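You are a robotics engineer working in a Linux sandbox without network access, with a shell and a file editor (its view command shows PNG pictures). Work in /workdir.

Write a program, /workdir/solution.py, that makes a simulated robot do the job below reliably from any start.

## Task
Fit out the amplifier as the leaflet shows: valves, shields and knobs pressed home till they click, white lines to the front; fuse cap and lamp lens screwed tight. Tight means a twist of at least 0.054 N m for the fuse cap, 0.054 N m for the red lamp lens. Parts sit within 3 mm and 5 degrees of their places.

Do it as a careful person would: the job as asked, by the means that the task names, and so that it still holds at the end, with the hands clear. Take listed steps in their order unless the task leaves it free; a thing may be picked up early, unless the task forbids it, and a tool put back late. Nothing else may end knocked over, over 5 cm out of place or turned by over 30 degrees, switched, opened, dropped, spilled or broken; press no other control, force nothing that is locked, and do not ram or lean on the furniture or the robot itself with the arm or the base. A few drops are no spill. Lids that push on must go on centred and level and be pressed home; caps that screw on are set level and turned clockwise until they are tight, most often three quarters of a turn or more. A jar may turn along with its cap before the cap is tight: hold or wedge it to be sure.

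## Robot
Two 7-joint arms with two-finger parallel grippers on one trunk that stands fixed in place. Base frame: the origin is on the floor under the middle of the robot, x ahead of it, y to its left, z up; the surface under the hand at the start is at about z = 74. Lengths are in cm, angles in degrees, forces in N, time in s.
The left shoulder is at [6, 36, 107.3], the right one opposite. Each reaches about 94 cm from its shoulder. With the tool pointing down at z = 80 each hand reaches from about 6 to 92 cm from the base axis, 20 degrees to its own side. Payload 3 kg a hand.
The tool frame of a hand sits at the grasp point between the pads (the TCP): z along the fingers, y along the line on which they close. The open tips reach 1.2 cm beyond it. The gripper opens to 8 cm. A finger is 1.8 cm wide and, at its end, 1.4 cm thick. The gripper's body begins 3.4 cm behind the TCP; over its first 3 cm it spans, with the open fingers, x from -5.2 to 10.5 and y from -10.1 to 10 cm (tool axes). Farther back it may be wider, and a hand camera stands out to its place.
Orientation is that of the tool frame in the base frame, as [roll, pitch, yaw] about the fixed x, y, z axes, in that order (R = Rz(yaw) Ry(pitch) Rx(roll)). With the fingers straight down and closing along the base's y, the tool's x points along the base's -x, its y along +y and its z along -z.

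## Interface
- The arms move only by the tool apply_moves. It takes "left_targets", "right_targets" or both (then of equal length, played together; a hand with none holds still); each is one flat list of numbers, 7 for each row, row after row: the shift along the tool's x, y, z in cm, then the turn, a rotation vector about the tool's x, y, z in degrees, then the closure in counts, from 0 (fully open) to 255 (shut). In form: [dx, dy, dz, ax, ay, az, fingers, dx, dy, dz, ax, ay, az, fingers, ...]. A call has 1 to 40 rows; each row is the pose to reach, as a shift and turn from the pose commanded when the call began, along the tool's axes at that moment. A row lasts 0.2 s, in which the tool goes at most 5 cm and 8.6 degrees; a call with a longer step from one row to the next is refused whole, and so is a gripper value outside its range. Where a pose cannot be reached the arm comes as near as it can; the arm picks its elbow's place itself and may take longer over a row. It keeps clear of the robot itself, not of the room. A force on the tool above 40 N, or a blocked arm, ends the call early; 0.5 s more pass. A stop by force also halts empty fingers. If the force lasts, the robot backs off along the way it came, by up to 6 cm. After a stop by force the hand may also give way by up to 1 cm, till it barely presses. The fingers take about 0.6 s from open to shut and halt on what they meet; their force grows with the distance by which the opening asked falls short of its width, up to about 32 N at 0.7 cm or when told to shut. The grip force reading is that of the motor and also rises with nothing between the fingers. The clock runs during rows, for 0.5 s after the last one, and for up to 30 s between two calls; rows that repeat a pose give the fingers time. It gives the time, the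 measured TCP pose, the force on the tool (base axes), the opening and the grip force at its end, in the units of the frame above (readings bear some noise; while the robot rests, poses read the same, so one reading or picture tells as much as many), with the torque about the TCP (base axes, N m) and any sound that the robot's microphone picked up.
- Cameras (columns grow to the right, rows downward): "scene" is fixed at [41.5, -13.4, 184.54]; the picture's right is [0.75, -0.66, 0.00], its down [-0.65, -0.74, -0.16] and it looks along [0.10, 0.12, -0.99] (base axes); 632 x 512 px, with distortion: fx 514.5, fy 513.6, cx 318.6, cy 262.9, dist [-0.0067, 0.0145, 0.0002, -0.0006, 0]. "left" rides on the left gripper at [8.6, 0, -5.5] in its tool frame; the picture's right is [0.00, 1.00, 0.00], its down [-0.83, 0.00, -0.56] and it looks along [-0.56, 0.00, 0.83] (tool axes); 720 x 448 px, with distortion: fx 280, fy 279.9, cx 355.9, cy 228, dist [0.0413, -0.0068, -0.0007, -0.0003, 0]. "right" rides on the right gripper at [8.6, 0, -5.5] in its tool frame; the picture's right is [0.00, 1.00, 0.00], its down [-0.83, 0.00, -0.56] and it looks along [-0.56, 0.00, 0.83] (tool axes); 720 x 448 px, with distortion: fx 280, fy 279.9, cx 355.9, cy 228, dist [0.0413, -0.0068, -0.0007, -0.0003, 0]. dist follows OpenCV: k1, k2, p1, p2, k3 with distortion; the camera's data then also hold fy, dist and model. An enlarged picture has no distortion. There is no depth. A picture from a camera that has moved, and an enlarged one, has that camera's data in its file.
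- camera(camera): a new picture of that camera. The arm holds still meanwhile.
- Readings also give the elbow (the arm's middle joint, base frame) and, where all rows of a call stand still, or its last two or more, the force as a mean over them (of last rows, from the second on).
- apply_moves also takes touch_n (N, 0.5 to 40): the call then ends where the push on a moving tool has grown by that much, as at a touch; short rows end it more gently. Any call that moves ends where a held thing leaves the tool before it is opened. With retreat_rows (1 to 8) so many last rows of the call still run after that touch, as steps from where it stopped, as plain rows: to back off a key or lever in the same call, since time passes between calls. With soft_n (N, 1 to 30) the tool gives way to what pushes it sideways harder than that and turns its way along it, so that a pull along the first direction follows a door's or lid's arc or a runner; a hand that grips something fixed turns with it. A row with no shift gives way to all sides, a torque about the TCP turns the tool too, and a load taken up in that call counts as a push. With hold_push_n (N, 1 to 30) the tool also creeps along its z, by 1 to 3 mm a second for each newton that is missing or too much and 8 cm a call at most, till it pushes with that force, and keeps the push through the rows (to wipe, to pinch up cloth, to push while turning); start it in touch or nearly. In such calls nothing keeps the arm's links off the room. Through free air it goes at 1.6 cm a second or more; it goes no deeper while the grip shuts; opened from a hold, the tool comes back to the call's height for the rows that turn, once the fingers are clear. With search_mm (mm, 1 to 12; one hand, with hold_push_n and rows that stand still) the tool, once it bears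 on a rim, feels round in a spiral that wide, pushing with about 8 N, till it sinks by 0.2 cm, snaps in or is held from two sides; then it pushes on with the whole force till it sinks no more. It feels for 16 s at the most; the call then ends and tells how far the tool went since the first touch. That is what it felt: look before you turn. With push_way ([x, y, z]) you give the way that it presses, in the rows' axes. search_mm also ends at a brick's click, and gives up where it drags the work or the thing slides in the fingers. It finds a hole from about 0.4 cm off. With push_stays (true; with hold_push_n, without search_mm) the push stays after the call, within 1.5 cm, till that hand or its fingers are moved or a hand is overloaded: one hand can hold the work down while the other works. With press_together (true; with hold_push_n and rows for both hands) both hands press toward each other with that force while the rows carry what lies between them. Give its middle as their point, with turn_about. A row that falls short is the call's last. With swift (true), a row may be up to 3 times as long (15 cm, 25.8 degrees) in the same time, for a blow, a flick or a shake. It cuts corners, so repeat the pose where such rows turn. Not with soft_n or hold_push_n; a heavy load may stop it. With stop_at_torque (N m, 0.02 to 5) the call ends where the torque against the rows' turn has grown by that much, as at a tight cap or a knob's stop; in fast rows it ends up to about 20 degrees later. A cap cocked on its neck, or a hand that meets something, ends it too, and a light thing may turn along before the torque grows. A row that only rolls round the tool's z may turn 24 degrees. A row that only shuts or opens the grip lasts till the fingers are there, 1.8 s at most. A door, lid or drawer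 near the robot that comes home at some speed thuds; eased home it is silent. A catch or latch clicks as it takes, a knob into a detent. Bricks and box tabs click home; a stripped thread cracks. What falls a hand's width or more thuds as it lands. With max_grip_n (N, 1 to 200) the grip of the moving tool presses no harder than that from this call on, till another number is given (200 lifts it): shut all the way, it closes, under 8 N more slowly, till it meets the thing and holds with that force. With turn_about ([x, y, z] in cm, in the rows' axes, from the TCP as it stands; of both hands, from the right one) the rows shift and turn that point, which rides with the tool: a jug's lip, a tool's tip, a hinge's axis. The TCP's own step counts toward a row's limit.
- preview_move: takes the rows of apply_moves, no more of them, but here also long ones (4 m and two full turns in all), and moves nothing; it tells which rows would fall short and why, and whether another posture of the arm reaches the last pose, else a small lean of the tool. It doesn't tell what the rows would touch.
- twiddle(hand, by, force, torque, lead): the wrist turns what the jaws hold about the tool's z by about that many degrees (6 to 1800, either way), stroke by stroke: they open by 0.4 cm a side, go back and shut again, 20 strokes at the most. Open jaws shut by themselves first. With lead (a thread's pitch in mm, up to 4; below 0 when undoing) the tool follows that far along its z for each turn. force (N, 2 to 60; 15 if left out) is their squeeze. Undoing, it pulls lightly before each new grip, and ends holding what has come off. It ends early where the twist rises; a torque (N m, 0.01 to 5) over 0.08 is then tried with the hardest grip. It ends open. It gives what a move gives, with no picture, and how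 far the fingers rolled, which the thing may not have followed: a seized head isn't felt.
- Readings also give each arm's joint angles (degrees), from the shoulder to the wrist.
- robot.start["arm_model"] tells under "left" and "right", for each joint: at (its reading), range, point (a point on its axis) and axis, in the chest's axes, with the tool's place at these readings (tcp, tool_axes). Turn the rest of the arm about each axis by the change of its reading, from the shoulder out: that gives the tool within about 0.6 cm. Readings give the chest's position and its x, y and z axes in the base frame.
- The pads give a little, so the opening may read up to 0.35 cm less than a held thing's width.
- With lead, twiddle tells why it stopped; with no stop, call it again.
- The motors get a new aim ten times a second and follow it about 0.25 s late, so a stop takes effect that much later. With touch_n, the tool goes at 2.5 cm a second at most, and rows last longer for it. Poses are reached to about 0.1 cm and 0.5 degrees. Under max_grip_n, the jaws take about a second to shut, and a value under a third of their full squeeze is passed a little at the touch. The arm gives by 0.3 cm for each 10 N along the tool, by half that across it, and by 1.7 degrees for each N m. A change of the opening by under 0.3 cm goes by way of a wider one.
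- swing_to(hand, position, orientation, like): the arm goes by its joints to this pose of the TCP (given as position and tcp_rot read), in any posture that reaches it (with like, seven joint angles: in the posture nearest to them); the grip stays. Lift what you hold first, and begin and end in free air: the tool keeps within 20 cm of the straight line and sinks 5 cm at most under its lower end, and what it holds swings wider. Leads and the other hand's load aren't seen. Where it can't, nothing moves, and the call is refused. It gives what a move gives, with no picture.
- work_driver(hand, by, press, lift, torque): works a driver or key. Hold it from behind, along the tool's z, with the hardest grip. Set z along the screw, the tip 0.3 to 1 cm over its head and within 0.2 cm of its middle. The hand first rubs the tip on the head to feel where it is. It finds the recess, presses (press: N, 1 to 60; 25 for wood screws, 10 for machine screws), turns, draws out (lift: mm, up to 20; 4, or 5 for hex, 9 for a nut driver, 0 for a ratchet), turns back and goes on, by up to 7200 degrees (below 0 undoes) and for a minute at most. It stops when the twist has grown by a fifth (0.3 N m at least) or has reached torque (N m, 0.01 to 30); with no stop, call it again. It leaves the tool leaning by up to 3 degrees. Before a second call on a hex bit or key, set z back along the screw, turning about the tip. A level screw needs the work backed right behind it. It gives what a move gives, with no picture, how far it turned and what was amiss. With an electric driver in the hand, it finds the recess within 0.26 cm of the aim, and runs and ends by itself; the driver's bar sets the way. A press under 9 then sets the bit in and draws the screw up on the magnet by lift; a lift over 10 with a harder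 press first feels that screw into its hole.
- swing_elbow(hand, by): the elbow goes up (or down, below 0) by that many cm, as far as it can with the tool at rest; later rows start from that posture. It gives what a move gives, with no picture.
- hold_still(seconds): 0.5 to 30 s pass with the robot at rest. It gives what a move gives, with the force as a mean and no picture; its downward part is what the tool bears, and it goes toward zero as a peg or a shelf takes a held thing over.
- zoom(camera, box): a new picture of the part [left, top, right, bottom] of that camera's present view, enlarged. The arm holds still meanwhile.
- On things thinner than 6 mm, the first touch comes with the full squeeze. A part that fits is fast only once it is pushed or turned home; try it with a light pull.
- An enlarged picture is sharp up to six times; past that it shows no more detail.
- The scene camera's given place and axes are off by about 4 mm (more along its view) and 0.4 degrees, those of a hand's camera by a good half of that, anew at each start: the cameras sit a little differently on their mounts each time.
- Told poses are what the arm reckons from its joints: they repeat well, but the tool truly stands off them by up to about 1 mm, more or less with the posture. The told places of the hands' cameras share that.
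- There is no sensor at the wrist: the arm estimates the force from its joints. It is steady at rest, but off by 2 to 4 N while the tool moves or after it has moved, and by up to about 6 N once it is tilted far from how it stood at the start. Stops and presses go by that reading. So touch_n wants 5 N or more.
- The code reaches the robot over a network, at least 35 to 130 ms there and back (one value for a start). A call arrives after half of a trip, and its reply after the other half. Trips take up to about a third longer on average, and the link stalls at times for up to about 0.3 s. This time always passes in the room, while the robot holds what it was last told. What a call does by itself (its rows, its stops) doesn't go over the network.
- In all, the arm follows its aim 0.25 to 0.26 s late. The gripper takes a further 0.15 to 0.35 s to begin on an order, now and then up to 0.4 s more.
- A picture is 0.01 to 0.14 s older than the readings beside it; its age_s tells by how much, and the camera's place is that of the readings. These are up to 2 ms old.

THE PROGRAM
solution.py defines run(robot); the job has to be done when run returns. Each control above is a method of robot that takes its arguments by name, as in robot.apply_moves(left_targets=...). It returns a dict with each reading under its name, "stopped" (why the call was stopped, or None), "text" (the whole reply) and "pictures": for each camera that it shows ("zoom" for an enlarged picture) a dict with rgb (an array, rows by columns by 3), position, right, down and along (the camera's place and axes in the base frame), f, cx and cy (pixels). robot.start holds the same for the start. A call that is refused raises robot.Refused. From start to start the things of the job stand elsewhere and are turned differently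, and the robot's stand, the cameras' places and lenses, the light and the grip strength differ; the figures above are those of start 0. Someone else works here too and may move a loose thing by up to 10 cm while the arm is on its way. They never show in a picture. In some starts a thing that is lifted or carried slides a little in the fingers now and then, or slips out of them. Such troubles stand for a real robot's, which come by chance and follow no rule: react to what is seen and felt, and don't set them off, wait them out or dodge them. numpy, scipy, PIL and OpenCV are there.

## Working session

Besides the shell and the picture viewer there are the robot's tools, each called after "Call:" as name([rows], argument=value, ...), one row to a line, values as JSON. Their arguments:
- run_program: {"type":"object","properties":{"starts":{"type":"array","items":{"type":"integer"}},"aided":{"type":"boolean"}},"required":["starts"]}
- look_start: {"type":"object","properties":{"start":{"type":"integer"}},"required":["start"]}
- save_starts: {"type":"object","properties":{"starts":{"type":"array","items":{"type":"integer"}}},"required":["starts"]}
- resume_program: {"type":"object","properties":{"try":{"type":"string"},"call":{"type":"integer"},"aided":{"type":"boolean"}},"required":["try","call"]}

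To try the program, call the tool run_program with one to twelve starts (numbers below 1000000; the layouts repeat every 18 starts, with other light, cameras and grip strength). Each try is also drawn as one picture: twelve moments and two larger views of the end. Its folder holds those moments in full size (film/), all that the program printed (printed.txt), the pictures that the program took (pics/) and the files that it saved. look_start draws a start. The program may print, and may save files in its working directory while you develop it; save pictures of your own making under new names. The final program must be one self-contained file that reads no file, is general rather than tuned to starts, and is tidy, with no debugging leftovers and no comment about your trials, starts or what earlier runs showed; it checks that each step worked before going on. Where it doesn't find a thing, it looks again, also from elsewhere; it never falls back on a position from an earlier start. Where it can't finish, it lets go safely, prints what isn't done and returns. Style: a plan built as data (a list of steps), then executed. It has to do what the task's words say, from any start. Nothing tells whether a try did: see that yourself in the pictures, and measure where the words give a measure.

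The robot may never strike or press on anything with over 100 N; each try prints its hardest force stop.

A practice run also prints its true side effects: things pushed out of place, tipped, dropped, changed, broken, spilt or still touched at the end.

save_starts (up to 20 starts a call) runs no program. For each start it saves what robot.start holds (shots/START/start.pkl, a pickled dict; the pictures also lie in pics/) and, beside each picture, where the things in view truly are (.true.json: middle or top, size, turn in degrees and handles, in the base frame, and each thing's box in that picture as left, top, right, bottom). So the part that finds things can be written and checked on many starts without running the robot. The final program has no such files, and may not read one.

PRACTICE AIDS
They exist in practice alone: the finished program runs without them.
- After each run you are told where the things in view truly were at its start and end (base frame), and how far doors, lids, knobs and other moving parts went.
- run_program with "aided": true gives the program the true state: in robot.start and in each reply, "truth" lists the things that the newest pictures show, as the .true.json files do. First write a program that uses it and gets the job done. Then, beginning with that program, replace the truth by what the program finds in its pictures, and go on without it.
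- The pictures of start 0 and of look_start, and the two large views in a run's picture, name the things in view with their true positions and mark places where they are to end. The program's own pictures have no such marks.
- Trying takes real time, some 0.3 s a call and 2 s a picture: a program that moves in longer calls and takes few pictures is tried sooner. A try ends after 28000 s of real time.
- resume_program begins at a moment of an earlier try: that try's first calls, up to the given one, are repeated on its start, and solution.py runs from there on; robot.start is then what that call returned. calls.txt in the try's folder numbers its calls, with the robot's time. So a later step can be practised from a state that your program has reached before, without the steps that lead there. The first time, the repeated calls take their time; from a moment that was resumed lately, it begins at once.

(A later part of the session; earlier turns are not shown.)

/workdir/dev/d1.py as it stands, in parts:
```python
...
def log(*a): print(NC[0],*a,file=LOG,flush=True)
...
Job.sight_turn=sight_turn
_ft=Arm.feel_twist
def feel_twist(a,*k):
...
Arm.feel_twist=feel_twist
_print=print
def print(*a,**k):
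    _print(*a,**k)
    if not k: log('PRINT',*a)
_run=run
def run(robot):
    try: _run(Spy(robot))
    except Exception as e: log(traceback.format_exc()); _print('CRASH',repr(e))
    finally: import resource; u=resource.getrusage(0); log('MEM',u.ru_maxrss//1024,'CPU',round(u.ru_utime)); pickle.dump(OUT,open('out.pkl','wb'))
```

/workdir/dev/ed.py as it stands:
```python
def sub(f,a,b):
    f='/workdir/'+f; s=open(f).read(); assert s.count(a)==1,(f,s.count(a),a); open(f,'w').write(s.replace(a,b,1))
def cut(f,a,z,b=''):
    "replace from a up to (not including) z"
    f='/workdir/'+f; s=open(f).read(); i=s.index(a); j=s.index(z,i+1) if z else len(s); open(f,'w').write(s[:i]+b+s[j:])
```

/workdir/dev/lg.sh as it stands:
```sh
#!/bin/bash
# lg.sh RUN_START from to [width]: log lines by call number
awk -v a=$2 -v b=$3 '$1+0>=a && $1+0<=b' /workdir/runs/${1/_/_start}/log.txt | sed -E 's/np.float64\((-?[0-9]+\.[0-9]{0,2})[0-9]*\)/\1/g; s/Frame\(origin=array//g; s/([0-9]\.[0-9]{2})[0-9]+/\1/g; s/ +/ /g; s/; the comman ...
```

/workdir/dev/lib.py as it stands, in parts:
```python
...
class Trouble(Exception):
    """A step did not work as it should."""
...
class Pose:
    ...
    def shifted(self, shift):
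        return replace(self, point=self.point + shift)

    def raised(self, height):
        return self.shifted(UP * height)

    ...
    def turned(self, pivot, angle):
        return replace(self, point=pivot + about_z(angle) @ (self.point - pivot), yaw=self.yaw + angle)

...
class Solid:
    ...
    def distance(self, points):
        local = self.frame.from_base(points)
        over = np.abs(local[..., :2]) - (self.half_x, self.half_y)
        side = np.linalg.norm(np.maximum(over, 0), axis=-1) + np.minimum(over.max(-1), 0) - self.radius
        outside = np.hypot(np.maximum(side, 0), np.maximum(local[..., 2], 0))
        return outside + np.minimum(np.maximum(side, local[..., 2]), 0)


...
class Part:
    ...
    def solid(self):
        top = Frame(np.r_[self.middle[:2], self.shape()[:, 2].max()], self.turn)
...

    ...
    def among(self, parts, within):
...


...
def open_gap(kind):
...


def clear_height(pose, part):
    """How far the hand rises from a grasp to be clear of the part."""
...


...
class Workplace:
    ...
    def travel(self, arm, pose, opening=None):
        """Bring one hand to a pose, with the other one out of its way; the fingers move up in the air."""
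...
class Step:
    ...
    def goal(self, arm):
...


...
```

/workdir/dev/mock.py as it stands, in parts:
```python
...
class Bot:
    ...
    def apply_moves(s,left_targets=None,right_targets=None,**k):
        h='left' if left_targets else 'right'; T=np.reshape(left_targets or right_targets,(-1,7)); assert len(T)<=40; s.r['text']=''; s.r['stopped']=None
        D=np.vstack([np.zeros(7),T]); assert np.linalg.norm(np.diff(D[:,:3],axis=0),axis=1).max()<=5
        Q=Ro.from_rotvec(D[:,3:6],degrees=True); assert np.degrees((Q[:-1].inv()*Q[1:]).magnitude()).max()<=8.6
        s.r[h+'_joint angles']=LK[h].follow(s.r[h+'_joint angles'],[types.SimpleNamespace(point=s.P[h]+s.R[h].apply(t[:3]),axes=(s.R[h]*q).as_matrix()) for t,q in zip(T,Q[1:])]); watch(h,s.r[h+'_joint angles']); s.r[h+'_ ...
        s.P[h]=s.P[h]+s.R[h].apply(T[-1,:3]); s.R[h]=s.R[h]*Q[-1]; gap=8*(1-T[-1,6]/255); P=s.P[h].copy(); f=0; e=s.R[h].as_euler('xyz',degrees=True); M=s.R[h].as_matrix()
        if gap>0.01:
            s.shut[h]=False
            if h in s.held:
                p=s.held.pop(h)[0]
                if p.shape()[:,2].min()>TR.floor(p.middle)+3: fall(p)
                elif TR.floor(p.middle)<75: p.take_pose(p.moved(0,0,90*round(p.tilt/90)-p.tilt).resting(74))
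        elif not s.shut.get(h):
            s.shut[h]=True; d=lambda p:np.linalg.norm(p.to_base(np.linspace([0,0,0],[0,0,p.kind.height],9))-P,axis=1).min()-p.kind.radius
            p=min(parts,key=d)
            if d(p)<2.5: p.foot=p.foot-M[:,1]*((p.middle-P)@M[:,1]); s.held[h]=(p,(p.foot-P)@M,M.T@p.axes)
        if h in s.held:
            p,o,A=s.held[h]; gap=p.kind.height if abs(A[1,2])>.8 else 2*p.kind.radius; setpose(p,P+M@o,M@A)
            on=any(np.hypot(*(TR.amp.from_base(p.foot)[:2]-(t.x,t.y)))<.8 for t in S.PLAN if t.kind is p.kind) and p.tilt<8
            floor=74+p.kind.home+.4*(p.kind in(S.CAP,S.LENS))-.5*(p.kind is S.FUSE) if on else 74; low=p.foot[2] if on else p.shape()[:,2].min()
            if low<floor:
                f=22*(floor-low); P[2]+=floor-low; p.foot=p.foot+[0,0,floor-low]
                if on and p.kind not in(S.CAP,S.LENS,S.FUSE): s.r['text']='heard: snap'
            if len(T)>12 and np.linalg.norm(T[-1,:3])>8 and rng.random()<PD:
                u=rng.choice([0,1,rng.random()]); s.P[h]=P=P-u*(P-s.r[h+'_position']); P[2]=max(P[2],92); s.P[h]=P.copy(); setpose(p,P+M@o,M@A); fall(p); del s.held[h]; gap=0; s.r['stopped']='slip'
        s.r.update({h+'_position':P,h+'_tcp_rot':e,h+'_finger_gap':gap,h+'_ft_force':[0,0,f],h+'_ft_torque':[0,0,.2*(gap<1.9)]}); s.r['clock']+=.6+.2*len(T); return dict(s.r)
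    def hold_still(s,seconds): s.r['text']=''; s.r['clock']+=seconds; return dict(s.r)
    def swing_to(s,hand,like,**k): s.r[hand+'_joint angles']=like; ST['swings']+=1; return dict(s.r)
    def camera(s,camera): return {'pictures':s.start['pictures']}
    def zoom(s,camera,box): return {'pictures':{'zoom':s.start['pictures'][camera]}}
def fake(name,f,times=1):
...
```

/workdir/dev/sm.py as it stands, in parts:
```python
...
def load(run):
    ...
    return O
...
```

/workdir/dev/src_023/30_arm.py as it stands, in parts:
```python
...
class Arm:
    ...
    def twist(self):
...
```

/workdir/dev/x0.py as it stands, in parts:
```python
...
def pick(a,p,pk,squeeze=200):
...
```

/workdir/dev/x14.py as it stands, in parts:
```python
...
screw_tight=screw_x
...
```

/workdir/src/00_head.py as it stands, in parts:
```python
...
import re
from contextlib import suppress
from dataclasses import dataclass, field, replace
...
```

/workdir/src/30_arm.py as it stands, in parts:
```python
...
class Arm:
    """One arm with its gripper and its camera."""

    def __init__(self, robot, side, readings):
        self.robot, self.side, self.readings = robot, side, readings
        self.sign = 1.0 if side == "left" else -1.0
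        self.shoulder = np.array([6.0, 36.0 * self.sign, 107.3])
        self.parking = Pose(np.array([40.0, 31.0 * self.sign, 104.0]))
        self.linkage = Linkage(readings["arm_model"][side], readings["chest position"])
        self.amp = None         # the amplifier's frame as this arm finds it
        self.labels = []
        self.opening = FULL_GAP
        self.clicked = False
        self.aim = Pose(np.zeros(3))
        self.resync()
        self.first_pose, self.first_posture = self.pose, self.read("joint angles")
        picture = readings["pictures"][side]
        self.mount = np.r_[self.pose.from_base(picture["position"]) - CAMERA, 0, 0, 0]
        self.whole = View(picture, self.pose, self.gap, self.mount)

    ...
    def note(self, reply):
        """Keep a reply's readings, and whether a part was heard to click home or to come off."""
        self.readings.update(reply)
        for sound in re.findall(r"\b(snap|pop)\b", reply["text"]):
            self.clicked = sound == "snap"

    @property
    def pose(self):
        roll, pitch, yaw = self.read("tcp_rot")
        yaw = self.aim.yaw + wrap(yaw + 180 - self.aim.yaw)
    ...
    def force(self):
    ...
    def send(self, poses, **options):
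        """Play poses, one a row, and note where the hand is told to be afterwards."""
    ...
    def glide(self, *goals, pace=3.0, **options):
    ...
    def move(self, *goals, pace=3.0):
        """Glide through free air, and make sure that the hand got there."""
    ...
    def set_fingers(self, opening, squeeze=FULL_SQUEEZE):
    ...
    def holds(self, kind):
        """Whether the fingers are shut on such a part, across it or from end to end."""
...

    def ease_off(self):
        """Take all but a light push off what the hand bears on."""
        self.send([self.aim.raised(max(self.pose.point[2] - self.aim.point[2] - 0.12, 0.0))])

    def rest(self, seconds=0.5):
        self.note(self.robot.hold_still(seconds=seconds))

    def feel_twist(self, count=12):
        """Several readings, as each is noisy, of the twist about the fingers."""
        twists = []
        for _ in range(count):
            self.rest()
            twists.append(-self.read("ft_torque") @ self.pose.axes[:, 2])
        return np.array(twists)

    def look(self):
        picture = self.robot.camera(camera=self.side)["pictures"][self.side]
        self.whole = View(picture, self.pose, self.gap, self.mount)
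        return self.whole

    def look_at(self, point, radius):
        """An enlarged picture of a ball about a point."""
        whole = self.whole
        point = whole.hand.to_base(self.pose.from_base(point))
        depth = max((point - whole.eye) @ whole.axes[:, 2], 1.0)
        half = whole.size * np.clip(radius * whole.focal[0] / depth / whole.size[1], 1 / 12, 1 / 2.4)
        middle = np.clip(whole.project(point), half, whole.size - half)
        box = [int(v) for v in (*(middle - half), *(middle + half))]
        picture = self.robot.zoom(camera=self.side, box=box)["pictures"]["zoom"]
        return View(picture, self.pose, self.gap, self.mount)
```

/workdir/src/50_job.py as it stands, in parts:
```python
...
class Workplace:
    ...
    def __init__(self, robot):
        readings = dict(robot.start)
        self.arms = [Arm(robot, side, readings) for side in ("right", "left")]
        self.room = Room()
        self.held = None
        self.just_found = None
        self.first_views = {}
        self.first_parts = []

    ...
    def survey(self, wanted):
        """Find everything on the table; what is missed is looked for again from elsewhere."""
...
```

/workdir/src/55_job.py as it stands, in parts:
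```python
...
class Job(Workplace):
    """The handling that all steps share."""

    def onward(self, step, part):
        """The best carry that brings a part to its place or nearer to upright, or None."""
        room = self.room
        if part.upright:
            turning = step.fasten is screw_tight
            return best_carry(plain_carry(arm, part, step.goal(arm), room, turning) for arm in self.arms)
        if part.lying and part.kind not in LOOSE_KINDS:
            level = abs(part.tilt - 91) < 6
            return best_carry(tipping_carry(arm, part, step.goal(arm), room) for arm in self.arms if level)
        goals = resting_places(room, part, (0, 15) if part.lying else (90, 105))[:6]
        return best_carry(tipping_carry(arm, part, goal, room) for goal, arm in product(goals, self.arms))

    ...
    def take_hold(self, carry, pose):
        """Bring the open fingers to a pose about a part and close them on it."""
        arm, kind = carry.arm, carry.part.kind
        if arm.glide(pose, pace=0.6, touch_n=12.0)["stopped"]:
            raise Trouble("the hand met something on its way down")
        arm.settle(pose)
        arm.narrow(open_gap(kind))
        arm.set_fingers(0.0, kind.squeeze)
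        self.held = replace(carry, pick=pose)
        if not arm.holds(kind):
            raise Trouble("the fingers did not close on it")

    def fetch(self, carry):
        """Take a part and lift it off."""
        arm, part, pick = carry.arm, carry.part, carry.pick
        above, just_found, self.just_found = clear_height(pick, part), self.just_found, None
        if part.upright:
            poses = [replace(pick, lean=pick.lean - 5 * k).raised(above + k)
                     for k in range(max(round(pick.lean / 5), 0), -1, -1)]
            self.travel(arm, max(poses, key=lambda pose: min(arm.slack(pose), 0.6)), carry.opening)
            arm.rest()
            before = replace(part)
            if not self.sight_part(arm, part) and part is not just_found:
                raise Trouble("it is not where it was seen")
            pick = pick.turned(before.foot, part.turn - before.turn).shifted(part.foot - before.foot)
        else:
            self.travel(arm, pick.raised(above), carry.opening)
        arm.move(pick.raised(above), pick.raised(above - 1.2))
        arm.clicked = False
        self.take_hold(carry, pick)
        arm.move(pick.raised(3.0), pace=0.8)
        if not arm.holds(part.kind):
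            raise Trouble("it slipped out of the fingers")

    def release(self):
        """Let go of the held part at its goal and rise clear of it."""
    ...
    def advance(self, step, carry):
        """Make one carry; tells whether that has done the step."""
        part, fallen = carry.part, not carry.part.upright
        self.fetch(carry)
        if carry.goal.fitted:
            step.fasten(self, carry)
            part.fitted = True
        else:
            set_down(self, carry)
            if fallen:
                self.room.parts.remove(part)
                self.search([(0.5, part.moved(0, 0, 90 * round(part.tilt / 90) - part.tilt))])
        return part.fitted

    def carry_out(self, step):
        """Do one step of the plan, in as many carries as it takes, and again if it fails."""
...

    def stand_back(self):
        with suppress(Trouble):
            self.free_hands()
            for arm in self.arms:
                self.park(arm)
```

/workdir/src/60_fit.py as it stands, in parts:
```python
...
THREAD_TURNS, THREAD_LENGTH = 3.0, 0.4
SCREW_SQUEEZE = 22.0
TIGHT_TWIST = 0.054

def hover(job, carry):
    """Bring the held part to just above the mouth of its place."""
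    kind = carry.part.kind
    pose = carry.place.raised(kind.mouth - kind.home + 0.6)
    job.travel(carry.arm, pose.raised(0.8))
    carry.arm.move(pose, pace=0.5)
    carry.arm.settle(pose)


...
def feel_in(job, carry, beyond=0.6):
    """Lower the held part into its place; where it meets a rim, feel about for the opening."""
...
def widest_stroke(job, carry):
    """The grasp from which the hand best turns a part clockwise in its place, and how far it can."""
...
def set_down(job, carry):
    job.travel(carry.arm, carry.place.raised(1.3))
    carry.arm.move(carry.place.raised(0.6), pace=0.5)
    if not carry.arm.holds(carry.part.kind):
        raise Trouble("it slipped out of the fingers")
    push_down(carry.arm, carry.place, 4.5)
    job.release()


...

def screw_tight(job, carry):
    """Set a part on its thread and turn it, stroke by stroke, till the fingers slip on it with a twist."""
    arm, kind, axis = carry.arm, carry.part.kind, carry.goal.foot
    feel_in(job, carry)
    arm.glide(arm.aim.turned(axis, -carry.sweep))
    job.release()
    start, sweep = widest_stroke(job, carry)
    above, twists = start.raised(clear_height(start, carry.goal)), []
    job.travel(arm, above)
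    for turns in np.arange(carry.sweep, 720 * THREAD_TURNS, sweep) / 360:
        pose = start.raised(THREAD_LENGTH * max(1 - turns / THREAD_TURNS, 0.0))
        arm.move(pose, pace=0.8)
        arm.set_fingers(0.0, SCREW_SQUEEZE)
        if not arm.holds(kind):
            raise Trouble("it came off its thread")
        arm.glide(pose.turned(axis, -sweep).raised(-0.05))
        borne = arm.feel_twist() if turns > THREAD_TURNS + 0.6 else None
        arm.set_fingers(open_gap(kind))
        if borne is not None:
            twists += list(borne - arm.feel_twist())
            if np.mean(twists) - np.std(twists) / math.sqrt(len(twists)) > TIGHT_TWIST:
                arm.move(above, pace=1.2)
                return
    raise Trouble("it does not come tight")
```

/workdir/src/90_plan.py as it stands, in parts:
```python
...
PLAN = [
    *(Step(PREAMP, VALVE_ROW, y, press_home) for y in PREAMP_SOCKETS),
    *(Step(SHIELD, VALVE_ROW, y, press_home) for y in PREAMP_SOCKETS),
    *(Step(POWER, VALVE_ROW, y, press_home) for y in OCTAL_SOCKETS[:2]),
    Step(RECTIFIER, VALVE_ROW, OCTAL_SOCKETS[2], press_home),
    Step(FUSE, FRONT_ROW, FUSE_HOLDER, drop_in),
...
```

```bash
cd /workdir && dev/lg.sh 023_2 690 790 200 | head -20; echo; dev/lg.sh 024_36 300 345 200; echo;  dev/lg.sh 022_10 1050 1075 200;  dev/lg.sh 022_2 880 900 200; dev/lg.sh 022_7 1135 1160 200; grep -h "FETCH knob" runs/02[234]_*/log.txt | grep -c "79.9"
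```

```text
690 joints [ 36. 43. 10. 90. -28. 50. 102.]
691 T hover inhand [-0.06 0.02 -0.8 ] dyaw -31 tilt 0 | vs [-0.03 -0.01] foot 9.4 turn 9
708 push False 0.35[-1 4 5] 0.35[-2 5 7] end 0.35
712 ! ['heard: pop, pop']

300 STRAIGHT left [-28. -42. 35. 156. 25. 63. -14.] [ 5. -35. 3. 157. 2. 58. 7.] 2s
309 EXAMINE 60 preamp[63.13 6.13 82.28] turn 0 tilt 0 => 0.82 preamp[63.65 5.91 80.79] turn 329 tilt 92 [([65.4, 7.6, 82.4], 1, 1), ([63.6, 5.9, 80.6], 153, 91)]
309 FETCH preamp valve left m1.7 [65.92 4.54 80.91] turn 329 yaw -191>0 lean -32 roll 1 open 8.0 tilt 92>90 -> [41.31 20.92 75.08] t=726
334 ! ['heard: pop']
334 gap 1.95 34.9 [ 23. 32. -0. 116. -74. 8. -96.]
342 push False 0.25[-0 2 7] end 0.25

1058 ! ['heard: snap']
1059 push True 0.06[4 -0 4] -0.01[5 -1 5]* -0.01[3 0 8] end -0.01
1060 ! ['heard: pop']
1063 T after inhand [ 0.04 -0.01 -3.89] dyaw 5 tilt 0 | vs [-0.01 0.01] foot 5.9 turn 0
888 ! ['heard: snap']
889 push True 0.91[-1 -1 4] 0.26[-4 -0 1] 0.00[-6 -4 6]* -0.01[-6 -3 6] end -0.01
891 ! ['heard: pop']
893 T after inhand [ 0.06 -0.06 -3.75] dyaw 165 tilt 0 | vs [-0.15 0.05] foot 5.9 turn 0
893 FETCH knob left m1.1 [ 55.1 -21.95 74. ] turn 0 yaw -145>-145 lean -40 roll 0 open 3.0 -> [59.12 13.34 79.91] t=1293
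1142 ! ['heard: snap']
1143 push True 0.17[3 -1 5] 0.08[4 -1 5]* 0.08[2 -2 8] end 0.08
1145 ! ['heard: pop']
1147 T after inhand [-0.04 -0.01 -3.77] dyaw 42 tilt 0 | vs [0.14 0.05] foot 5.9 turn -2
1147 FETCH knob right m2.1 [ 67.4 -29.9 74. ] turn 103 yaw -77>180 lean 0 roll 0 open 3.0 -> [58.99 8.25 79.86] t=1535
44
```

```bash
cd /workdir
python3 - <<'EOF'
import sys; sys.path.insert(0,'dev')
from ed import *
# arm
sub('src/30_arm.py','''        self.clicked = False
        self.aim = Pose''','''        self.clicked = False
        self.clicks = 0         # how many more parts it has heard click home than come off
        self.pops = []          # where the hand was as they came off
        self.aim = Pose''')
sub('src/30_arm.py','''            self.clicked = sound == "snap"
''','''            self.clicked = sound == "snap"
            self.clicks += 1 if self.clicked else -1
            self.pops += [] if self.clicked else [self.pose.point]
        return reply
''')
cut('src/30_arm.py','''    def ease_off(self)''','''    def rest(self''','''    def ease_off(self):
        """Take the side load, and all but a light push, off what the hand bears on."""
        give = self.pose.point - self.aim.point
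        centred = self.aim.shifted(give * (1, 1, 0))
        self.send([centred, centred, centred.raised(max(give[2] - 0.12, 0.0))])

    def tug(self):
        """Whether what the fingers hold stands a light pull."""
        start = self.aim
        stopped = self.glide(start.raised(1.0), pace=0.1, touch_n=8.0)["stopped"]
        self.glide(start)
        return bool(stopped)

''')
cut('src/30_arm.py','''    def feel_twist(self''','''    def look(self''')
sub('src/30_arm.py','''self.robot.camera(camera=self.side)["pictures"]''','''self.note(self.robot.camera(camera=self.side))["pictures"]''')
sub('src/30_arm.py','''self.robot.zoom(camera=self.side, box=box)["pictures"]''','''self.note(self.robot.zoom(camera=self.side, box=box))["pictures"]''')
# fetch / lift
sub('src/55_job.py','''        """Take a part and lift it off."""''','''        """Go to a part and take hold of it."""''')
sub('src/55_job.py','''        arm.move(pick.raised(3.0), pace=0.8)
        if not arm.holds(part.kind):
            raise Trouble("it slipped out of the fingers")
''','''
    def lift(self):
        arm = self.held.arm
        arm.move(arm.aim.raised(3.0), pace=0.8)
        self.check_hold()

    def check_hold(self):
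        if not self.held.arm.holds(self.held.part.kind):
            raise Trouble("it slipped out of the fingers")
''')
sub('src/55_job.py','''        else:
            set_down(self, carry)
''','''        else:
            self.lift()
            set_down(self, carry)
''')
sub('src/60_fit.py','''    job.travel(carry.arm, pose.raised(0.8))
''','''    job.lift()
    job.travel(carry.arm, pose.raised(0.8))
''')
sub('src/60_fit.py','''        if not arm.holds(kind):
            raise Trouble("it slipped out of the fingers")
''','''        job.check_hold()
''')
sub('src/60_fit.py','''    if not carry.arm.holds(carry.part.kind):
        raise Trouble("it slipped out of the fingers")
''','''    job.check_hold()
''')
sub('src/60_fit.py','''SCREW_SQUEEZE = 22.0
''','')
cut('src/60_fit.py','''def screw_tight''',None,'''def screw_tight(job, carry):
    """Set a part on its thread and turn it, stroke by stroke, till it stands against twice the twist asked."""
    arm, kind, axis = carry.arm, carry.part.kind, carry.goal.foot
    if not (carry.part.among([carry.goal], 0.8) and arm.tug()):
        feel_in(job, carry)
        arm.glide(arm.aim.turned(axis, -carry.sweep))
    job.release()
    start, sweep = widest_stroke(job, carry)
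    above = start.raised(clear_height(start, carry.goal))
    job.travel(arm, above, open_gap(kind))
    for turns in np.arange(carry.sweep, 720 * THREAD_TURNS, sweep) / 360:
        pose = start.raised(THREAD_LENGTH * max(1 - turns / THREAD_TURNS, 0.0))
        stroke = partial(arm.glide, pose.turned(axis, -sweep).raised(-0.05))
        # The stroke begins with open fingers, so that the joints' own friction isn't taken for a twist.
        arm.move(pose, pose.turned(axis, -2.0), pace=0.8)
        arm.set_fingers(0.0)
        if not arm.holds(kind):
            raise Trouble("it came off its thread")
        spare_turns = turns - THREAD_TURNS
        tight = spare_turns > 0.5 and all(stroke(stop_at_torque=2 * TIGHT_TWIST)["stopped"] for _ in range(2))
        stroke()
        tight = tight or spare_turns > 2.0 and arm.tug()
        arm.set_fingers(open_gap(kind))
        if tight:
            arm.move(above, pace=1.2)
            return
    raise Trouble("it does not take to its thread")
''')
EOF
grep -n "heard" runs/024_start26/calls.txt | head -2; python3 - <<'EOF'
import pickle
s=pickle.load(open('/workdir/shots/0/start.pkl','rb')); print([k for k in s])
EOF
grep -n "camera" dev/x*.py | grep -i "keys\|text" | head
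```

```text
['stopped', 'text', 'clock', 'left_position', 'left_tcp_rot', 'left_ft_force', 'left_ft_torque', 'left_finger_gap', 'left_grip_force', 'left_joint angles', 'left_elbow', 'right_position', 'right_tcp_rot', 'right_ft_force', 'right_ft_torque', 'right_finger_gap', 'right_grip_force', 'right_joint angles', 'right_elbow', 'chest position', 'chest axes', 'pictures', 'arm_model']
```

```bash
cd /workdir && python3 - <<'EOF'
import sys; sys.path.insert(0,'dev')
from ed import *
sub('src/30_arm.py','''        self.clicks = 0         # how many more parts it has heard click home than come off
        self.pops = []          # where the hand was as they came off
''','')
sub('src/30_arm.py','''            self.clicks += 1 if self.clicked else -1
            self.pops += [] if self.clicked else [self.pose.point]
''','''            self.sounds[sound].append(self.pose.point)
''')
sub('src/30_arm.py','''side, readings):
        self.robot, self.side, self.readings = robot, side, readings''','''side, readings, sounds):
        self.robot, self.side, self.readings, self.sounds = robot, side, readings, sounds''')
sub('src/30_arm.py','''and whether a part was heard to click home or to come off."""''','''and where the hand was if a part was heard to click home or to come off."""''')
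sub('src/50_job.py','''        self.arms = [Arm(robot, side, readings) for''','''        self.sounds = defaultdict(list)
        self.arms = [Arm(robot, side, readings, self.sounds) for''')
sub('src/00_head.py','''from contextlib''','''from collections import defaultdict
from contextlib''')
sub('src/55_job.py','''    """The handling that all steps share."""
''','''    """The handling that all steps share."""

    def __init__(self, robot):
        super().__init__(robot)
        self.parts_of = {}      # for each step that has been done, its part
''')
sub('src/55_job.py','''            part.fitted = True
''','''            part.fitted, self.parts_of[step] = True, part
''')
sub('src/55_job.py','''    def stand_back(self''','''    def perform(self, step):
        """Do a step; if a part is heard to come off meanwhile, fit the nearest ones anew till it has clicked again."""
        self.sounds.clear()
        self.carry_out(step)
        snaps, pops = self.sounds["snap"], self.sounds["pop"]
        uppermost = {(done.x, done.y): done for done in self.parts_of if done.fasten is press_home and pops}
        for done in sorted(uppermost.values(), key=lambda done: self.parts_of[done].solid.distance(np.array(pops)).min()):
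            if done is not step and len(snaps) - len(pops) < (step.fasten is press_home):
                self.parts_of[done].fitted = False
                self.carry_out(done)

    def has_done(self, step):
        return step in self.parts_of and self.parts_of[step].fitted

    def stand_back(self''')
cut('src/90_plan.py','def run(robot)',None,'''def run(robot):
    job = Job(robot)
    try:
        job.survey([step.kind for step in PLAN])
        for step in PLAN:
            job.perform(step)
    except Trouble as trouble:
        print(f"Stopped: {trouble}.")
    job.stand_back()
    left_over = [step.kind.name for step in PLAN if not job.has_done(step)]
    print("Not done: " + ", ".join(left_over) if left_over else "All parts are fitted.")
''')
cut('dev/d1.py','_ft=Arm.feel_twist','_print=print','''_tg=Arm.tug
def tug(a):
    t=_tg(a); log('  TUG',t); return t
Arm.tug=tug
_eo=Arm.ease_off
def ease_off(a):
    f=a.force; g=a.pose.point-a.aim.point; _eo(a); log('  ease',g,f.round(),a.force.round())
Arm.ease_off=ease_off
''')
sub('dev/mock.py',"return {'pictures':s.start['pictures']}","return {'text':'','pictures':s.start['pictures']}")
sub('dev/mock.py',"return {'pictures':{'zoom'","return {'text':'','pictures':{'zoom'")
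sub('dev/mock.py',"        s.r.update({h+'_position':P,","        if 'stop_at_torque' in k and n%2 or k.get('touch_n')==8 and T[-1,2]<-.5: s.r['stopped']='torque'\n        s.r.update({h+'_position':P,")
EOF
./build.sh dev/d1.py && export OMP_NUM_THREADS=1 OPENBLAS_NUM_THREADS=1 && (FAST=1 timeout 250 python3 dev/mock.py 5 & timeout 250 python3 dev/mock.py 2 .1 3; wait); grep -c TUG /tmp/mock[25]/log.txt
```

```text
All parts are fitted.
5 clock 1325 {'swings': 7, 'wall': 20.8, 'over': {}} MB 230
/tmp/mock2/log.txt:1
/tmp/mock5/log.txt:0
```

```bash
cd /workdir && grep -E "FETCH|RAISE|Trace|Error" /tmp/mock2/log.txt | tail -12 | cut -c1-170
```

```text
433 FETCH power valve left m2.3 [72.13 36.46 74.4 ] turn 19 yaw 19>-0 lean 0 roll 0 open 3.9 tilt 0>0 -> [65.4  1.3 79.7] t=631
470 FETCH power valve left m2.3 [78.75 38.74 74.4 ] turn 19 yaw -21>-40 lean 0 roll 0 open 3.9 tilt 0>0 -> [65.4 -4.4 79.7] t=679
506 FETCH rectifier left m2.2 [65.51 34.18 74.4 ] turn 19 yaw -41>-60 lean 5 roll 0 open 3.9 tilt 0>0 -> [ 65.4 -10.1  79.7] t=724
543 FETCH fuse left m2.2 [64.63 27.53 74.3 ] turn 19 yaw 64>45 lean 0 roll 0 open 1.5 tilt 0>0 -> [ 59.1 -10.2  80.3] t=770
580 FETCH fuse cap right m2.1 [ 48.5 -11.   74. ] turn 0 yaw 0>40 lean 15 roll 0 open 2.7 tilt 0>0 -> [ 59.1 -10.2  81.2] t=826
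711 FETCH lamp lens right m1.3 [ 69.6 -26.2  74. ] turn 0 yaw -25>185 lean -30 roll 0 open 2.6 tilt 0>0 -> [59.1 -5.5 80. ] t=1101
721   RAISE the right hand was held up (slip)
789   RAISE none can be reached
842   RAISE none can be reached
893   RAISE none can be reached
946   RAISE none can be reached
999   RAISE none can be reached
```

Call:
run_program(starts=[40,41,42,43,44,45,46,47])

```text
start 40: the program ran to its end; ended at 2066 s after 1316 calls; force stops 0; side effects: none; picture: runs/027_start40/film.png
truly, at the start (base frame, cm): fuse middle [58.5, 15.5, 75.9], turned -64.0 degrees; small preamp valve middle [62.3, 17.4, 77.7], turned -64.0 degrees; valve shield middle [75.3, -27.0, 76.9], turned -113.0 degrees; small preamp valve middle [68.6, 20.4, 77.7], turned -64.0 degrees; valve shield middle [73.1, -42.2, 76.9], turned -89.0 degrees; small preamp valve middle [74.9, 23.5, 77.7], turned -64.0 degrees; valve shield middle [80.6, -40.0, 76.9], turned -67.0 degrees; black power valve middle [64.9, 25.3, 79.5], turned -64.0 degrees; black power valve middle [71.1, 28.4, 79.5], turned -64.0 degrees; red rectifier valve middle [58.6, 22.2, 78.7], turned -64.0 degrees; cream knob middle [55.9, -28.4, 74.8], turned -107.0 degrees; cream knob middle [74.6, -36.0, 74.8], turned -99.0 degrees; cream knob middle [52.6, -36.0, 74.8], turned -84.0 degrees; cream knob middle [78.9, -34.2, 74.8], turned -111.0 degrees; cream knob middle [66.4, -38.7, 74.8], turned -83.0 degrees; fuse cap middle [82.8, -44.7, 75.0], turned 24.0 degrees
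truly, at the end (base frame, cm): small preamp valve middle [70.4, 8.0, 82.3], turned -91.0 degrees; valve shield middle [70.4, 8.0, 82.7], turned 113.0 degrees; small preamp valve middle [70.4, 2.6, 82.3], turned -90.0 degrees; valve shield middle [70.4, 2.6, 82.7], turned -125.0 degrees; small preamp valve middle [70.4, -2.8, 82.3], turned -90.0 degrees; valve shield middle [70.4, -2.8, 82.7], turned -127.0 degrees; black power valve middle [70.4, -8.7, 84.8], turned -91.0 degrees; black power valve middle [70.4, -14.4, 84.8], turned -90.0 degrees; red rectifier valve middle [70.4, -20.1, 84.0], turned -90.0 degrees; cream knob middle [64.1, 8.0, 80.7], turned -90.0 degrees; cream knob middle [64.1, -1.4, 80.7], turned -89.0 degrees; cream knob middle [64.1, -10.8, 80.7], turned -90.0 degrees; cream knob middle [64.1, 3.3, 80.7], turned -90.0 degrees; cream knob middle [64.1, -6.1, 80.7], turned -90.0 degrees; fuse cap middle [64.1, -20.2, 82.2], turned 129.0 degrees; red lamp lens middle [64.1, -15.5, 81.0], turned -86.0 degrees
Trouble with the fuse cap: none can be reached.
All parts are fitted.

start 41: the program ran to its end; ended at 1848 s after 1234 calls; force stops 0; side effects: none; picture: runs/027_start41/film.png
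truly, at the start (base frame, cm): fuse middle [54.7, 28.3, 75.9], turned -60.0 degrees; small preamp valve middle [58.3, 30.4, 77.7], turned -60.0 degrees; valve shield middle [77.9, -20.9, 76.9], turned -99.0 degrees; small preamp valve middle [64.4, 33.8, 77.7], turned -60.0 degrees; valve shield middle [72.0, -24.9, 76.9], turned -124.0 degrees; small preamp valve middle [70.4, 37.3, 77.7], turned -60.0 degrees; valve shield middle [79.8, -31.4, 76.9], turned -88.0 degrees; black power valve middle [60.3, 38.5, 79.5], turned -60.0 degrees; black power valve middle [66.4, 41.9, 79.5], turned -60.0 degrees; red rectifier valve middle [54.3, 35.0, 78.7], turned -60.0 degrees; cream knob middle [46.5, -8.0, 74.8], turned -127.0 degrees; cream knob middle [49.7, -24.1, 74.8], turned -89.0 degrees; cream knob middle [66.9, -32.8, 74.8], turned -121.0 degrees; cream knob middle [62.5, -18.4, 74.8], turned 17.0 degrees; cream knob middle [65.0, -26.7, 74.8], turned -116.0 degrees; fuse cap middle [71.3, -15.8, 75.0], turned 67.0 degrees
truly, at the end (base frame, cm): fuse middle [59.1, -10.2, 81.2], turned -80.0 degrees; small preamp valve middle [65.4, 18.0, 82.4], turned -91.0 degrees; valve shield middle [65.4, 12.6, 82.7], turned -63.0 degrees; small preamp valve middle [65.4, 12.6, 82.4], turned -88.0 degrees; valve shield middle [65.4, 18.0, 82.7], turned -78.0 degrees; small preamp valve middle [65.4, 7.2, 82.4], turned -88.0 degrees; valve shield middle [65.4, 7.2, 82.7], turned -134.0 degrees; black power valve middle [65.5, 1.3, 84.8], turned -90.0 degrees; black power valve middle [65.4, -4.4, 84.8], turned -91.0 degrees; red rectifier valve middle [65.5, -10.1, 84.0], turned -89.0 degrees; cream knob middle [59.1, 18.0, 80.7], turned -90.0 degrees; cream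 knob middle [59.1, 13.3, 80.7], turned -90.0 degrees; cream knob middle [59.1, 8.6, 80.7], turned -90.0 degrees; cream knob middle [59.1, -0.8, 80.7], turned -90.0 degrees; cream knob middle [59.1, 3.9, 80.7], turned -90.0 degrees; fuse cap middle [59.1, -10.2, 82.2], turned 23.0 degrees
All parts are fitted.

start 42: the program ran to its end; ended at 1998 s after 1271 calls; force stops 0; side effects: none; picture: runs/027_start42/film.png
truly, at the start (base frame, cm): fuse middle [57.9, 26.5, 75.9], turned -77.0 degrees; small preamp valve middle [62.0, 27.4, 77.7], turned -77.0 degrees; valve shield middle [84.5, -26.4, 76.9], turned -77.0 degrees; small preamp valve middle [68.9, 28.9, 77.7], turned -77.0 degrees; valve shield middle [70.2, -33.5, 76.9], turned -102.0 degrees; small preamp valve middle [75.7, 30.5, 77.7], turned -77.0 degrees; valve shield middle [85.4, -31.8, 76.9], turned -147.0 degrees; black power valve middle [66.4, 34.5, 79.5], turned -77.0 degrees; black power valve middle [73.2, 36.1, 79.5], turned -77.0 degrees; red rectifier valve middle [59.5, 33.0, 78.7], turned -77.0 degrees; cream knob middle [51.8, -21.6, 74.8], turned -115.0 degrees; cream knob middle [47.6, -18.6, 74.8], turned -76.0 degrees; cream knob middle [49.1, -31.1, 74.8], turned -89.0 degrees; cream knob middle [59.0, -25.3, 74.8], turned -111.0 degrees; cream knob middle [73.3, -20.8, 74.8], turned -3.0 degrees; fuse cap middle [54.3, -33.3, 75.0], turned 79.0 degrees
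truly, at the end (base frame, cm): small preamp valve middle [65.4, 13.0, 82.3], turned -91.0 degrees; valve shield middle [65.4, 7.6, 82.7], turned -76.0 degrees; small preamp valve middle [65.4, 7.6, 82.4], turned -89.0 degrees; valve shield middle [65.4, 13.0, 82.7], turned 118.0 degrees; small preamp valve middle [65.4, 2.2, 82.4], turned -89.0 degrees; valve shield middle [65.4, 2.2, 82.7], turned -108.0 degrees; black power valve middle [65.4, -3.7, 84.8], turned -90.0 degrees; black power valve middle [65.4, -9.4, 84.8], turned -90.0 degrees; red rectifier valve middle [65.4, -15.1, 84.0], turned -90.0 degrees; cream knob middle [59.1, 3.6, 80.7], turned -90.0 degrees; cream knob middle [59.1, 13.0, 80.7], turned -91.0 degrees; cream knob middle [59.1, 8.3, 80.7], turned -89.0 degrees; cream knob middle [59.1, -5.8, 80.7], turned -90.0 degrees; cream knob middle [59.1, -1.1, 80.7], turned -90.0 degrees; fuse cap middle [59.1, -15.2, 82.2], turned 149.0 degrees; red lamp lens middle [59.1, -10.5, 81.0], turned -71.0 degrees
Trouble with the knob: the hand met something on its way down.
All parts are fitted.

start 43: the program ran to its end; ended at 1772 s after 1169 calls; force stops 0; side effects: none; picture: runs/027_start43/film.png
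truly, at the start (base frame, cm): fuse middle [61.5, 22.4, 75.9], turned -91.0 degrees; small preamp valve middle [65.7, 22.4, 77.7], turned -91.0 degrees; valve shield middle [74.9, -25.0, 76.9], turned -73.0 degrees; small preamp valve middle [72.7, 22.2, 77.7], turned -91.0 degrees; valve shield middle [80.7, -20.0, 76.9], turned -105.0 degrees; small preamp valve middle [79.7, 22.1, 77.7], turned -91.0 degrees; valve shield middle [72.0, -30.1, 76.9], turned -101.0 degrees; black power valve middle [71.7, 28.2, 79.5], turned -91.0 degrees; black power valve middle [78.7, 28.1, 79.5], turned -91.0 degrees; red rectifier valve middle [64.7, 28.4, 78.7], turned -91.0 degrees; cream knob middle [50.1, -11.3, 74.8], turned -121.0 degrees; cream knob middle [54.7, -33.8, 74.8], turned -118.0 degrees; cream knob middle [59.7, -34.3, 74.8], turned -84.0 degrees; cream knob middle [59.7, -24.5, 74.8], turned -144.0 degrees; cream knob middle [67.4, -29.8, 74.8], turned 18.0 degrees; fuse cap middle [83.1, -31.5, 75.0], turned -87.0 degrees
truly, at the end (base frame, cm): fuse middle [59.1, -15.2, 81.2], turned 4.0 degrees; small preamp valve middle [65.4, 13.0, 82.3], turned -90.0 degrees; valve shield middle [65.4, 7.6, 82.7], turned -98.0 degrees; small preamp valve middle [65.4, 7.6, 82.4], turned -90.0 degrees; valve shield middle [65.4, 2.2, 82.7], turned -157.0 degrees; small preamp valve middle [65.4, 2.2, 82.4], turned -90.0 degrees; valve shield middle [65.4, 13.0, 82.7], turned 114.0 degrees; black power valve middle [65.4, -3.7, 84.8], turned -90.0 degrees; black power valve middle [65.4, -9.4, 84.8], turned -90.0 degrees; red rectifier valve middle [65.4, -15.1, 84.0], turned -90.0 degrees; cream knob middle [59.1, -5.8, 80.7], turned -89.0 degrees; cream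 knob middle [59.1, -1.1, 80.7], turned -88.0 degrees; cream knob middle [59.1, 3.6, 80.7], turned -89.0 degrees; cream knob middle [59.1, 13.0, 80.7], turned -89.0 degrees; cream knob middle [59.1, 8.3, 80.7], turned -90.0 degrees; fuse cap middle [59.1, -15.2, 82.2], turned -48.0 degrees
All parts are fitted.

start 44: the program ran to its end; ended at 2127 s after 1298 calls; force stops 0; side effects: none; picture: runs/027_start44/film.png
truly, at the start (base frame, cm): fuse middle [62.8, 34.9, 75.9], turned -91.0 degrees; small preamp valve middle [67.0, 34.9, 77.7], turned -91.0 degrees; valve shield middle [79.2, -15.0, 76.9], turned -59.0 degrees; small preamp valve middle [74.0, 34.8, 77.7], turned -91.0 degrees; valve shield middle [88.7, -20.2, 76.9], turned -114.0 degrees; small preamp valve middle [81.0, 34.7, 77.7], turned -91.0 degrees; valve shield middle [79.1, -30.8, 76.9], turned -86.0 degrees; black power valve middle [72.9, 40.8, 79.5], turned -91.0 degrees; black power valve middle [79.9, 40.7, 79.5], turned -91.0 degrees; red rectifier valve middle [65.9, 40.9, 78.7], turned -91.0 degrees; cream knob middle [69.3, -12.5, 74.8], turned -67.0 degrees; cream knob middle [50.0, -12.7, 74.8], turned 121.0 degrees; cream knob middle [57.6, -25.2, 74.8], turned -80.0 degrees; cream knob middle [60.1, -14.3, 74.8], turned -97.0 degrees; cream knob middle [79.2, -23.3, 74.8], turned 108.0 degrees; fuse cap middle [88.1, -27.1, 75.0], turned -54.0 degrees
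truly, at the end (base frame, cm): small preamp valve middle [65.4, 23.0, 82.3], turned -91.0 degrees; valve shield middle [65.4, 23.0, 82.7], turned -9.0 degrees; small preamp valve middle [65.4, 17.6, 82.4], turned -90.0 degrees; valve shield middle [65.4, 12.2, 82.7], turned -54.0 degrees; small preamp valve middle [65.4, 12.2, 82.4], turned -90.0 degrees; valve shield middle [65.4, 17.6, 82.7], turned -43.0 degrees; black power valve middle [65.5, 6.3, 84.8], turned -90.0 degrees; black power valve middle [65.5, 0.6, 84.8], turned -91.0 degrees; red rectifier valve middle [65.4, -5.1, 84.0], turned -90.0 degrees; cream knob middle [59.1, 8.9, 80.7], turned -89.0 degrees; cream knob middle [59.1, 23.0, 80.7], turned -92.0 degrees; cream knob middle [59.1, 13.6, 80.7], turned -90.0 degrees; cream knob middle [59.1, 4.2, 80.7], turned -90.0 degrees; cream knob middle [59.1, 18.3, 80.7], turned -89.0 degrees; fuse cap middle [59.1, -5.2, 82.2], turned 1.0 degrees; red lamp lens middle [59.1, -0.5, 81.0], turned -134.0 degrees
Trouble with the knob: it is not where it was seen.
All parts are fitted.

start 45: the program ran to its end; ended at 5 s after 1 calls; force stops 0; side effects: none; picture: runs/027_start45/film.png
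truly, at the start (base frame, cm): fuse middle [57.9, 43.3, 75.9], turned -119.0 degrees; small preamp valve middle [61.6, 41.3, 77.7], turned -119.0 degrees; valve shield middle [77.6, -11.9, 76.9], turned -127.0 degrees; small preamp valve middle [67.8, 37.9, 77.7], turned -119.0 degrees; valve shield middle [77.6, -17.6, 76.9], turned -78.0 degrees; small preamp valve middle [73.9, 34.6, 77.7], turned -119.0 degrees; valve shield middle [78.1, -29.8, 76.9], turned -97.0 degrees; black power valve middle [69.6, 43.8, 79.5], turned -119.0 degrees; black power valve middle [75.7, 40.4, 79.5], turned -119.0 degrees; red rectifier valve middle [63.4, 47.1, 78.7], turned -119.0 degrees; cream knob middle [47.2, -8.8, 74.8], turned -77.0 degrees; cream knob middle [56.0, -14.7, 74.8], turned -118.0 degrees; cream knob middle [71.5, -21.7, 74.8], turned -54.0 degrees; cream knob middle [69.6, -11.3, 74.8], turned -149.0 degrees; cream knob middle [65.3, -25.1, 74.8], turned -119.0 degrees; fuse cap middle [47.2, -1.4, 75.0], turned 68.0 degrees
truly, at the end (base frame, cm): fuse middle [57.9, 43.3, 75.9], turned -119.0 degrees; small preamp valve middle [61.6, 41.3, 77.7], turned -119.0 degrees; valve shield middle [77.6, -11.9, 76.9], turned -127.0 degrees; small preamp valve middle [67.8, 37.9, 77.7], turned -119.0 degrees; valve shield middle [77.6, -17.6, 76.9], turned -78.0 degrees; small preamp valve middle [73.9, 34.6, 77.7], turned -119.0 degrees; valve shield middle [78.1, -29.8, 76.9], turned -97.0 degrees; black power valve middle [69.6, 43.8, 79.5], turned -119.0 degrees; black power valve middle [75.7, 40.4, 79.5], turned -119.0 degrees; red rectifier valve middle [63.4, 47.1, 78.7], turned -119.0 degrees; cream knob middle [47.2, -8.8, 74.8], turned -77.0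 degrees; cream knob middle [56.0, -14.7, 74.8], turned -118.0 degrees; cream knob middle [71.5, -21.7, 74.8], turned -54.0 degrees; cream knob middle [69.6, -11.3, 74.8], turned -149.0 degrees; cream knob middle [65.3, -25.1, 74.8], turned -119.0 degrees; fuse cap middle [47.2, -1.4, 75.0], turned 68.0 degrees
Looking again: the left hand has no free way.
Looking again: the left hand has no free way.
Looking again: the left hand has no free way.
Stopped: the things of the job were not found.
Not done: preamp valve, preamp valve, preamp valve, shield, shield, shield, power valve, power valve, rectifier, fuse, fuse cap, lamp lens, knob, knob, knob, knob, knob

start 46: the program ran to its end; ended at 2002 s after 1305 calls; force stops 1, the hardest at 40 N; side effects: none; picture: runs/027_start46/film.png
truly, at the start (base frame, cm): fuse middle [67.6, 27.6, 75.9], turned -79.0 degrees; small preamp valve middle [71.7, 28.3, 77.7], turned -79.0 degrees; valve shield middle [77.9, -19.3, 76.9], turned -111.0 degrees; small preamp valve middle [78.6, 29.6, 77.7], turned -79.0 degrees; valve shield middle [75.2, -28.9, 76.9], turned -70.0 degrees; small preamp valve middle [85.5, 30.9, 77.7], turned -79.0 degrees; valve shield middle [82.2, -29.5, 76.9], turned -104.0 degrees; black power valve middle [76.3, 35.3, 79.5], turned -79.0 degrees; black power valve middle [83.2, 36.6, 79.5], turned -79.0 degrees; red rectifier valve middle [69.4, 34.0, 78.7], turned -79.0 degrees; cream knob middle [60.1, -20.9, 74.8], turned -92.0 degrees; cream knob middle [62.1, -27.3, 74.8], turned -74.0 degrees; cream knob middle [69.2, -33.5, 74.8], turned -121.0 degrees; cream knob middle [67.6, -17.2, 74.8], turned -68.0 degrees; cream knob middle [70.4, -24.9, 74.8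], turned -119.0 degrees; fuse cap middle [84.2, -35.1, 75.0], turned 160.0 degrees
truly, at the end (base frame, cm): small preamp valve middle [70.4, 18.0, 82.4], turned -90.0 degrees; valve shield middle [70.4, 7.2, 82.7], turned -1.0 degrees; small preamp valve middle [70.4, 12.6, 82.4], turned -89.0 degrees; valve shield middle [70.4, 12.6, 82.7], turned -165.0 degrees; small preamp valve middle [70.4, 7.2, 82.3], turned -90.0 degrees; valve shield middle [70.4, 18.0, 82.7], turned -63.0 degrees; black power valve middle [70.5, 1.3, 84.8], turned -90.0 degrees; black power valve middle [70.3, -4.4, 84.9], turned -91.0 degrees; red rectifier valve middle [70.5, -10.1, 84.0], turned -90.0 degrees; cream knob middle [64.1, 3.9, 80.7], turned -91.0 degrees; cream knob middle [64.1, 18.0, 80.7], turned -90.0 degrees; cream knob middle [64.1, 13.3, 80.7], turned -90.0 degrees; cream knob middle [64.1, -0.8, 80.7], turned -89.0 degrees; cream knob middle [64.1, 8.6, 80.7], turned -89.0 degrees; fuse cap middle [64.1, -10.2, 82.2], turned 144.0 degrees; red lamp lens middle [64.1, -5.5, 81.0], turned 94.0 degrees
Trouble with the knob: it is not seen in its place.
All parts are fitted.

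start 47: the program ran to its end; ended at 1918 s after 1254 calls; force stops 0; side effects: none; picture: runs/027_start47/film.png
truly, at the start (base frame, cm): fuse middle [53.4, 32.2, 75.9], turned -121.0 degrees; small preamp valve middle [57.0, 30.0, 77.7], turned -121.0 degrees; valve shield middle [87.3, -18.3, 76.9], turned -106.0 degrees; small preamp valve middle [63.0, 26.5, 77.7], turned -121.0 degrees; valve shield middle [89.9, -25.8, 76.9], turned -95.0 degrees; small preamp valve middle [69.1, 22.9, 77.7], turned -121.0 degrees; valve shield middle [73.2, -36.8, 76.9], turned -102.0 degrees; black power valve middle [65.1, 32.2, 79.5], turned -121.0 degrees; black power valve middle [71.1, 28.6, 79.5], turned -121.0 degrees; red rectifier valve middle [59.1, 35.8, 78.7], turned -121.0 degrees; cream knob middle [60.6, -24.8, 74.8], turned -96.0 degrees; cream knob middle [53.5, -20.7, 74.8], turned -61.0 degrees; cream knob middle [58.3, -29.4, 74.8], turned -126.0 degrees; cream knob middle [76.5, -20.6, 74.8], turned -81.0 degrees; cream knob middle [71.2, -21.1, 74.8], turned -96.0 degrees; fuse cap middle [91.9, -18.6, 75.0], turned 103.0 degrees
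truly, at the end (base frame, cm): valve shield middle [65.4, 7.6, 82.7], turned -86.0 degrees; small preamp valve middle [65.4, 7.6, 82.3], turned -89.0 degrees; valve shield middle [65.4, 2.2, 82.7], turned -30.0 degrees; small preamp valve middle [65.4, 2.2, 82.4], turned -90.0 degrees; valve shield middle [65.4, 13.0, 82.7], turned 89.0 degrees; black power valve middle [65.5, -3.7, 84.8], turned -90.0 degrees; black power valve middle [65.5, -9.4, 84.8], turned -90.0 degrees; red rectifier valve middle [65.4, -15.1, 84.0], turned -89.0 degrees; cream knob middle [59.1, -1.1, 80.7], turned -90.0 degrees; cream knob middle [59.1, 13.0, 80.7], turned -88.0 degrees; cream knob middle [59.1, 8.3, 80.7], turned -89.0 degrees; cream knob middle [59.1, 3.6, 80.7], turned -89.0 degrees; cream knob middle [59.1, -5.8, 80.7], turned -90.0 degrees; fuse cap middle [59.1, -15.2, 82.2], turned 109.0 degrees; red lamp lens middle [59.1, -10.5, 81.0], turned 94.0 degrees; valve rack middle [63.5, 29.6, 74.9], turned -121.0 degrees
All parts are fitted.
```

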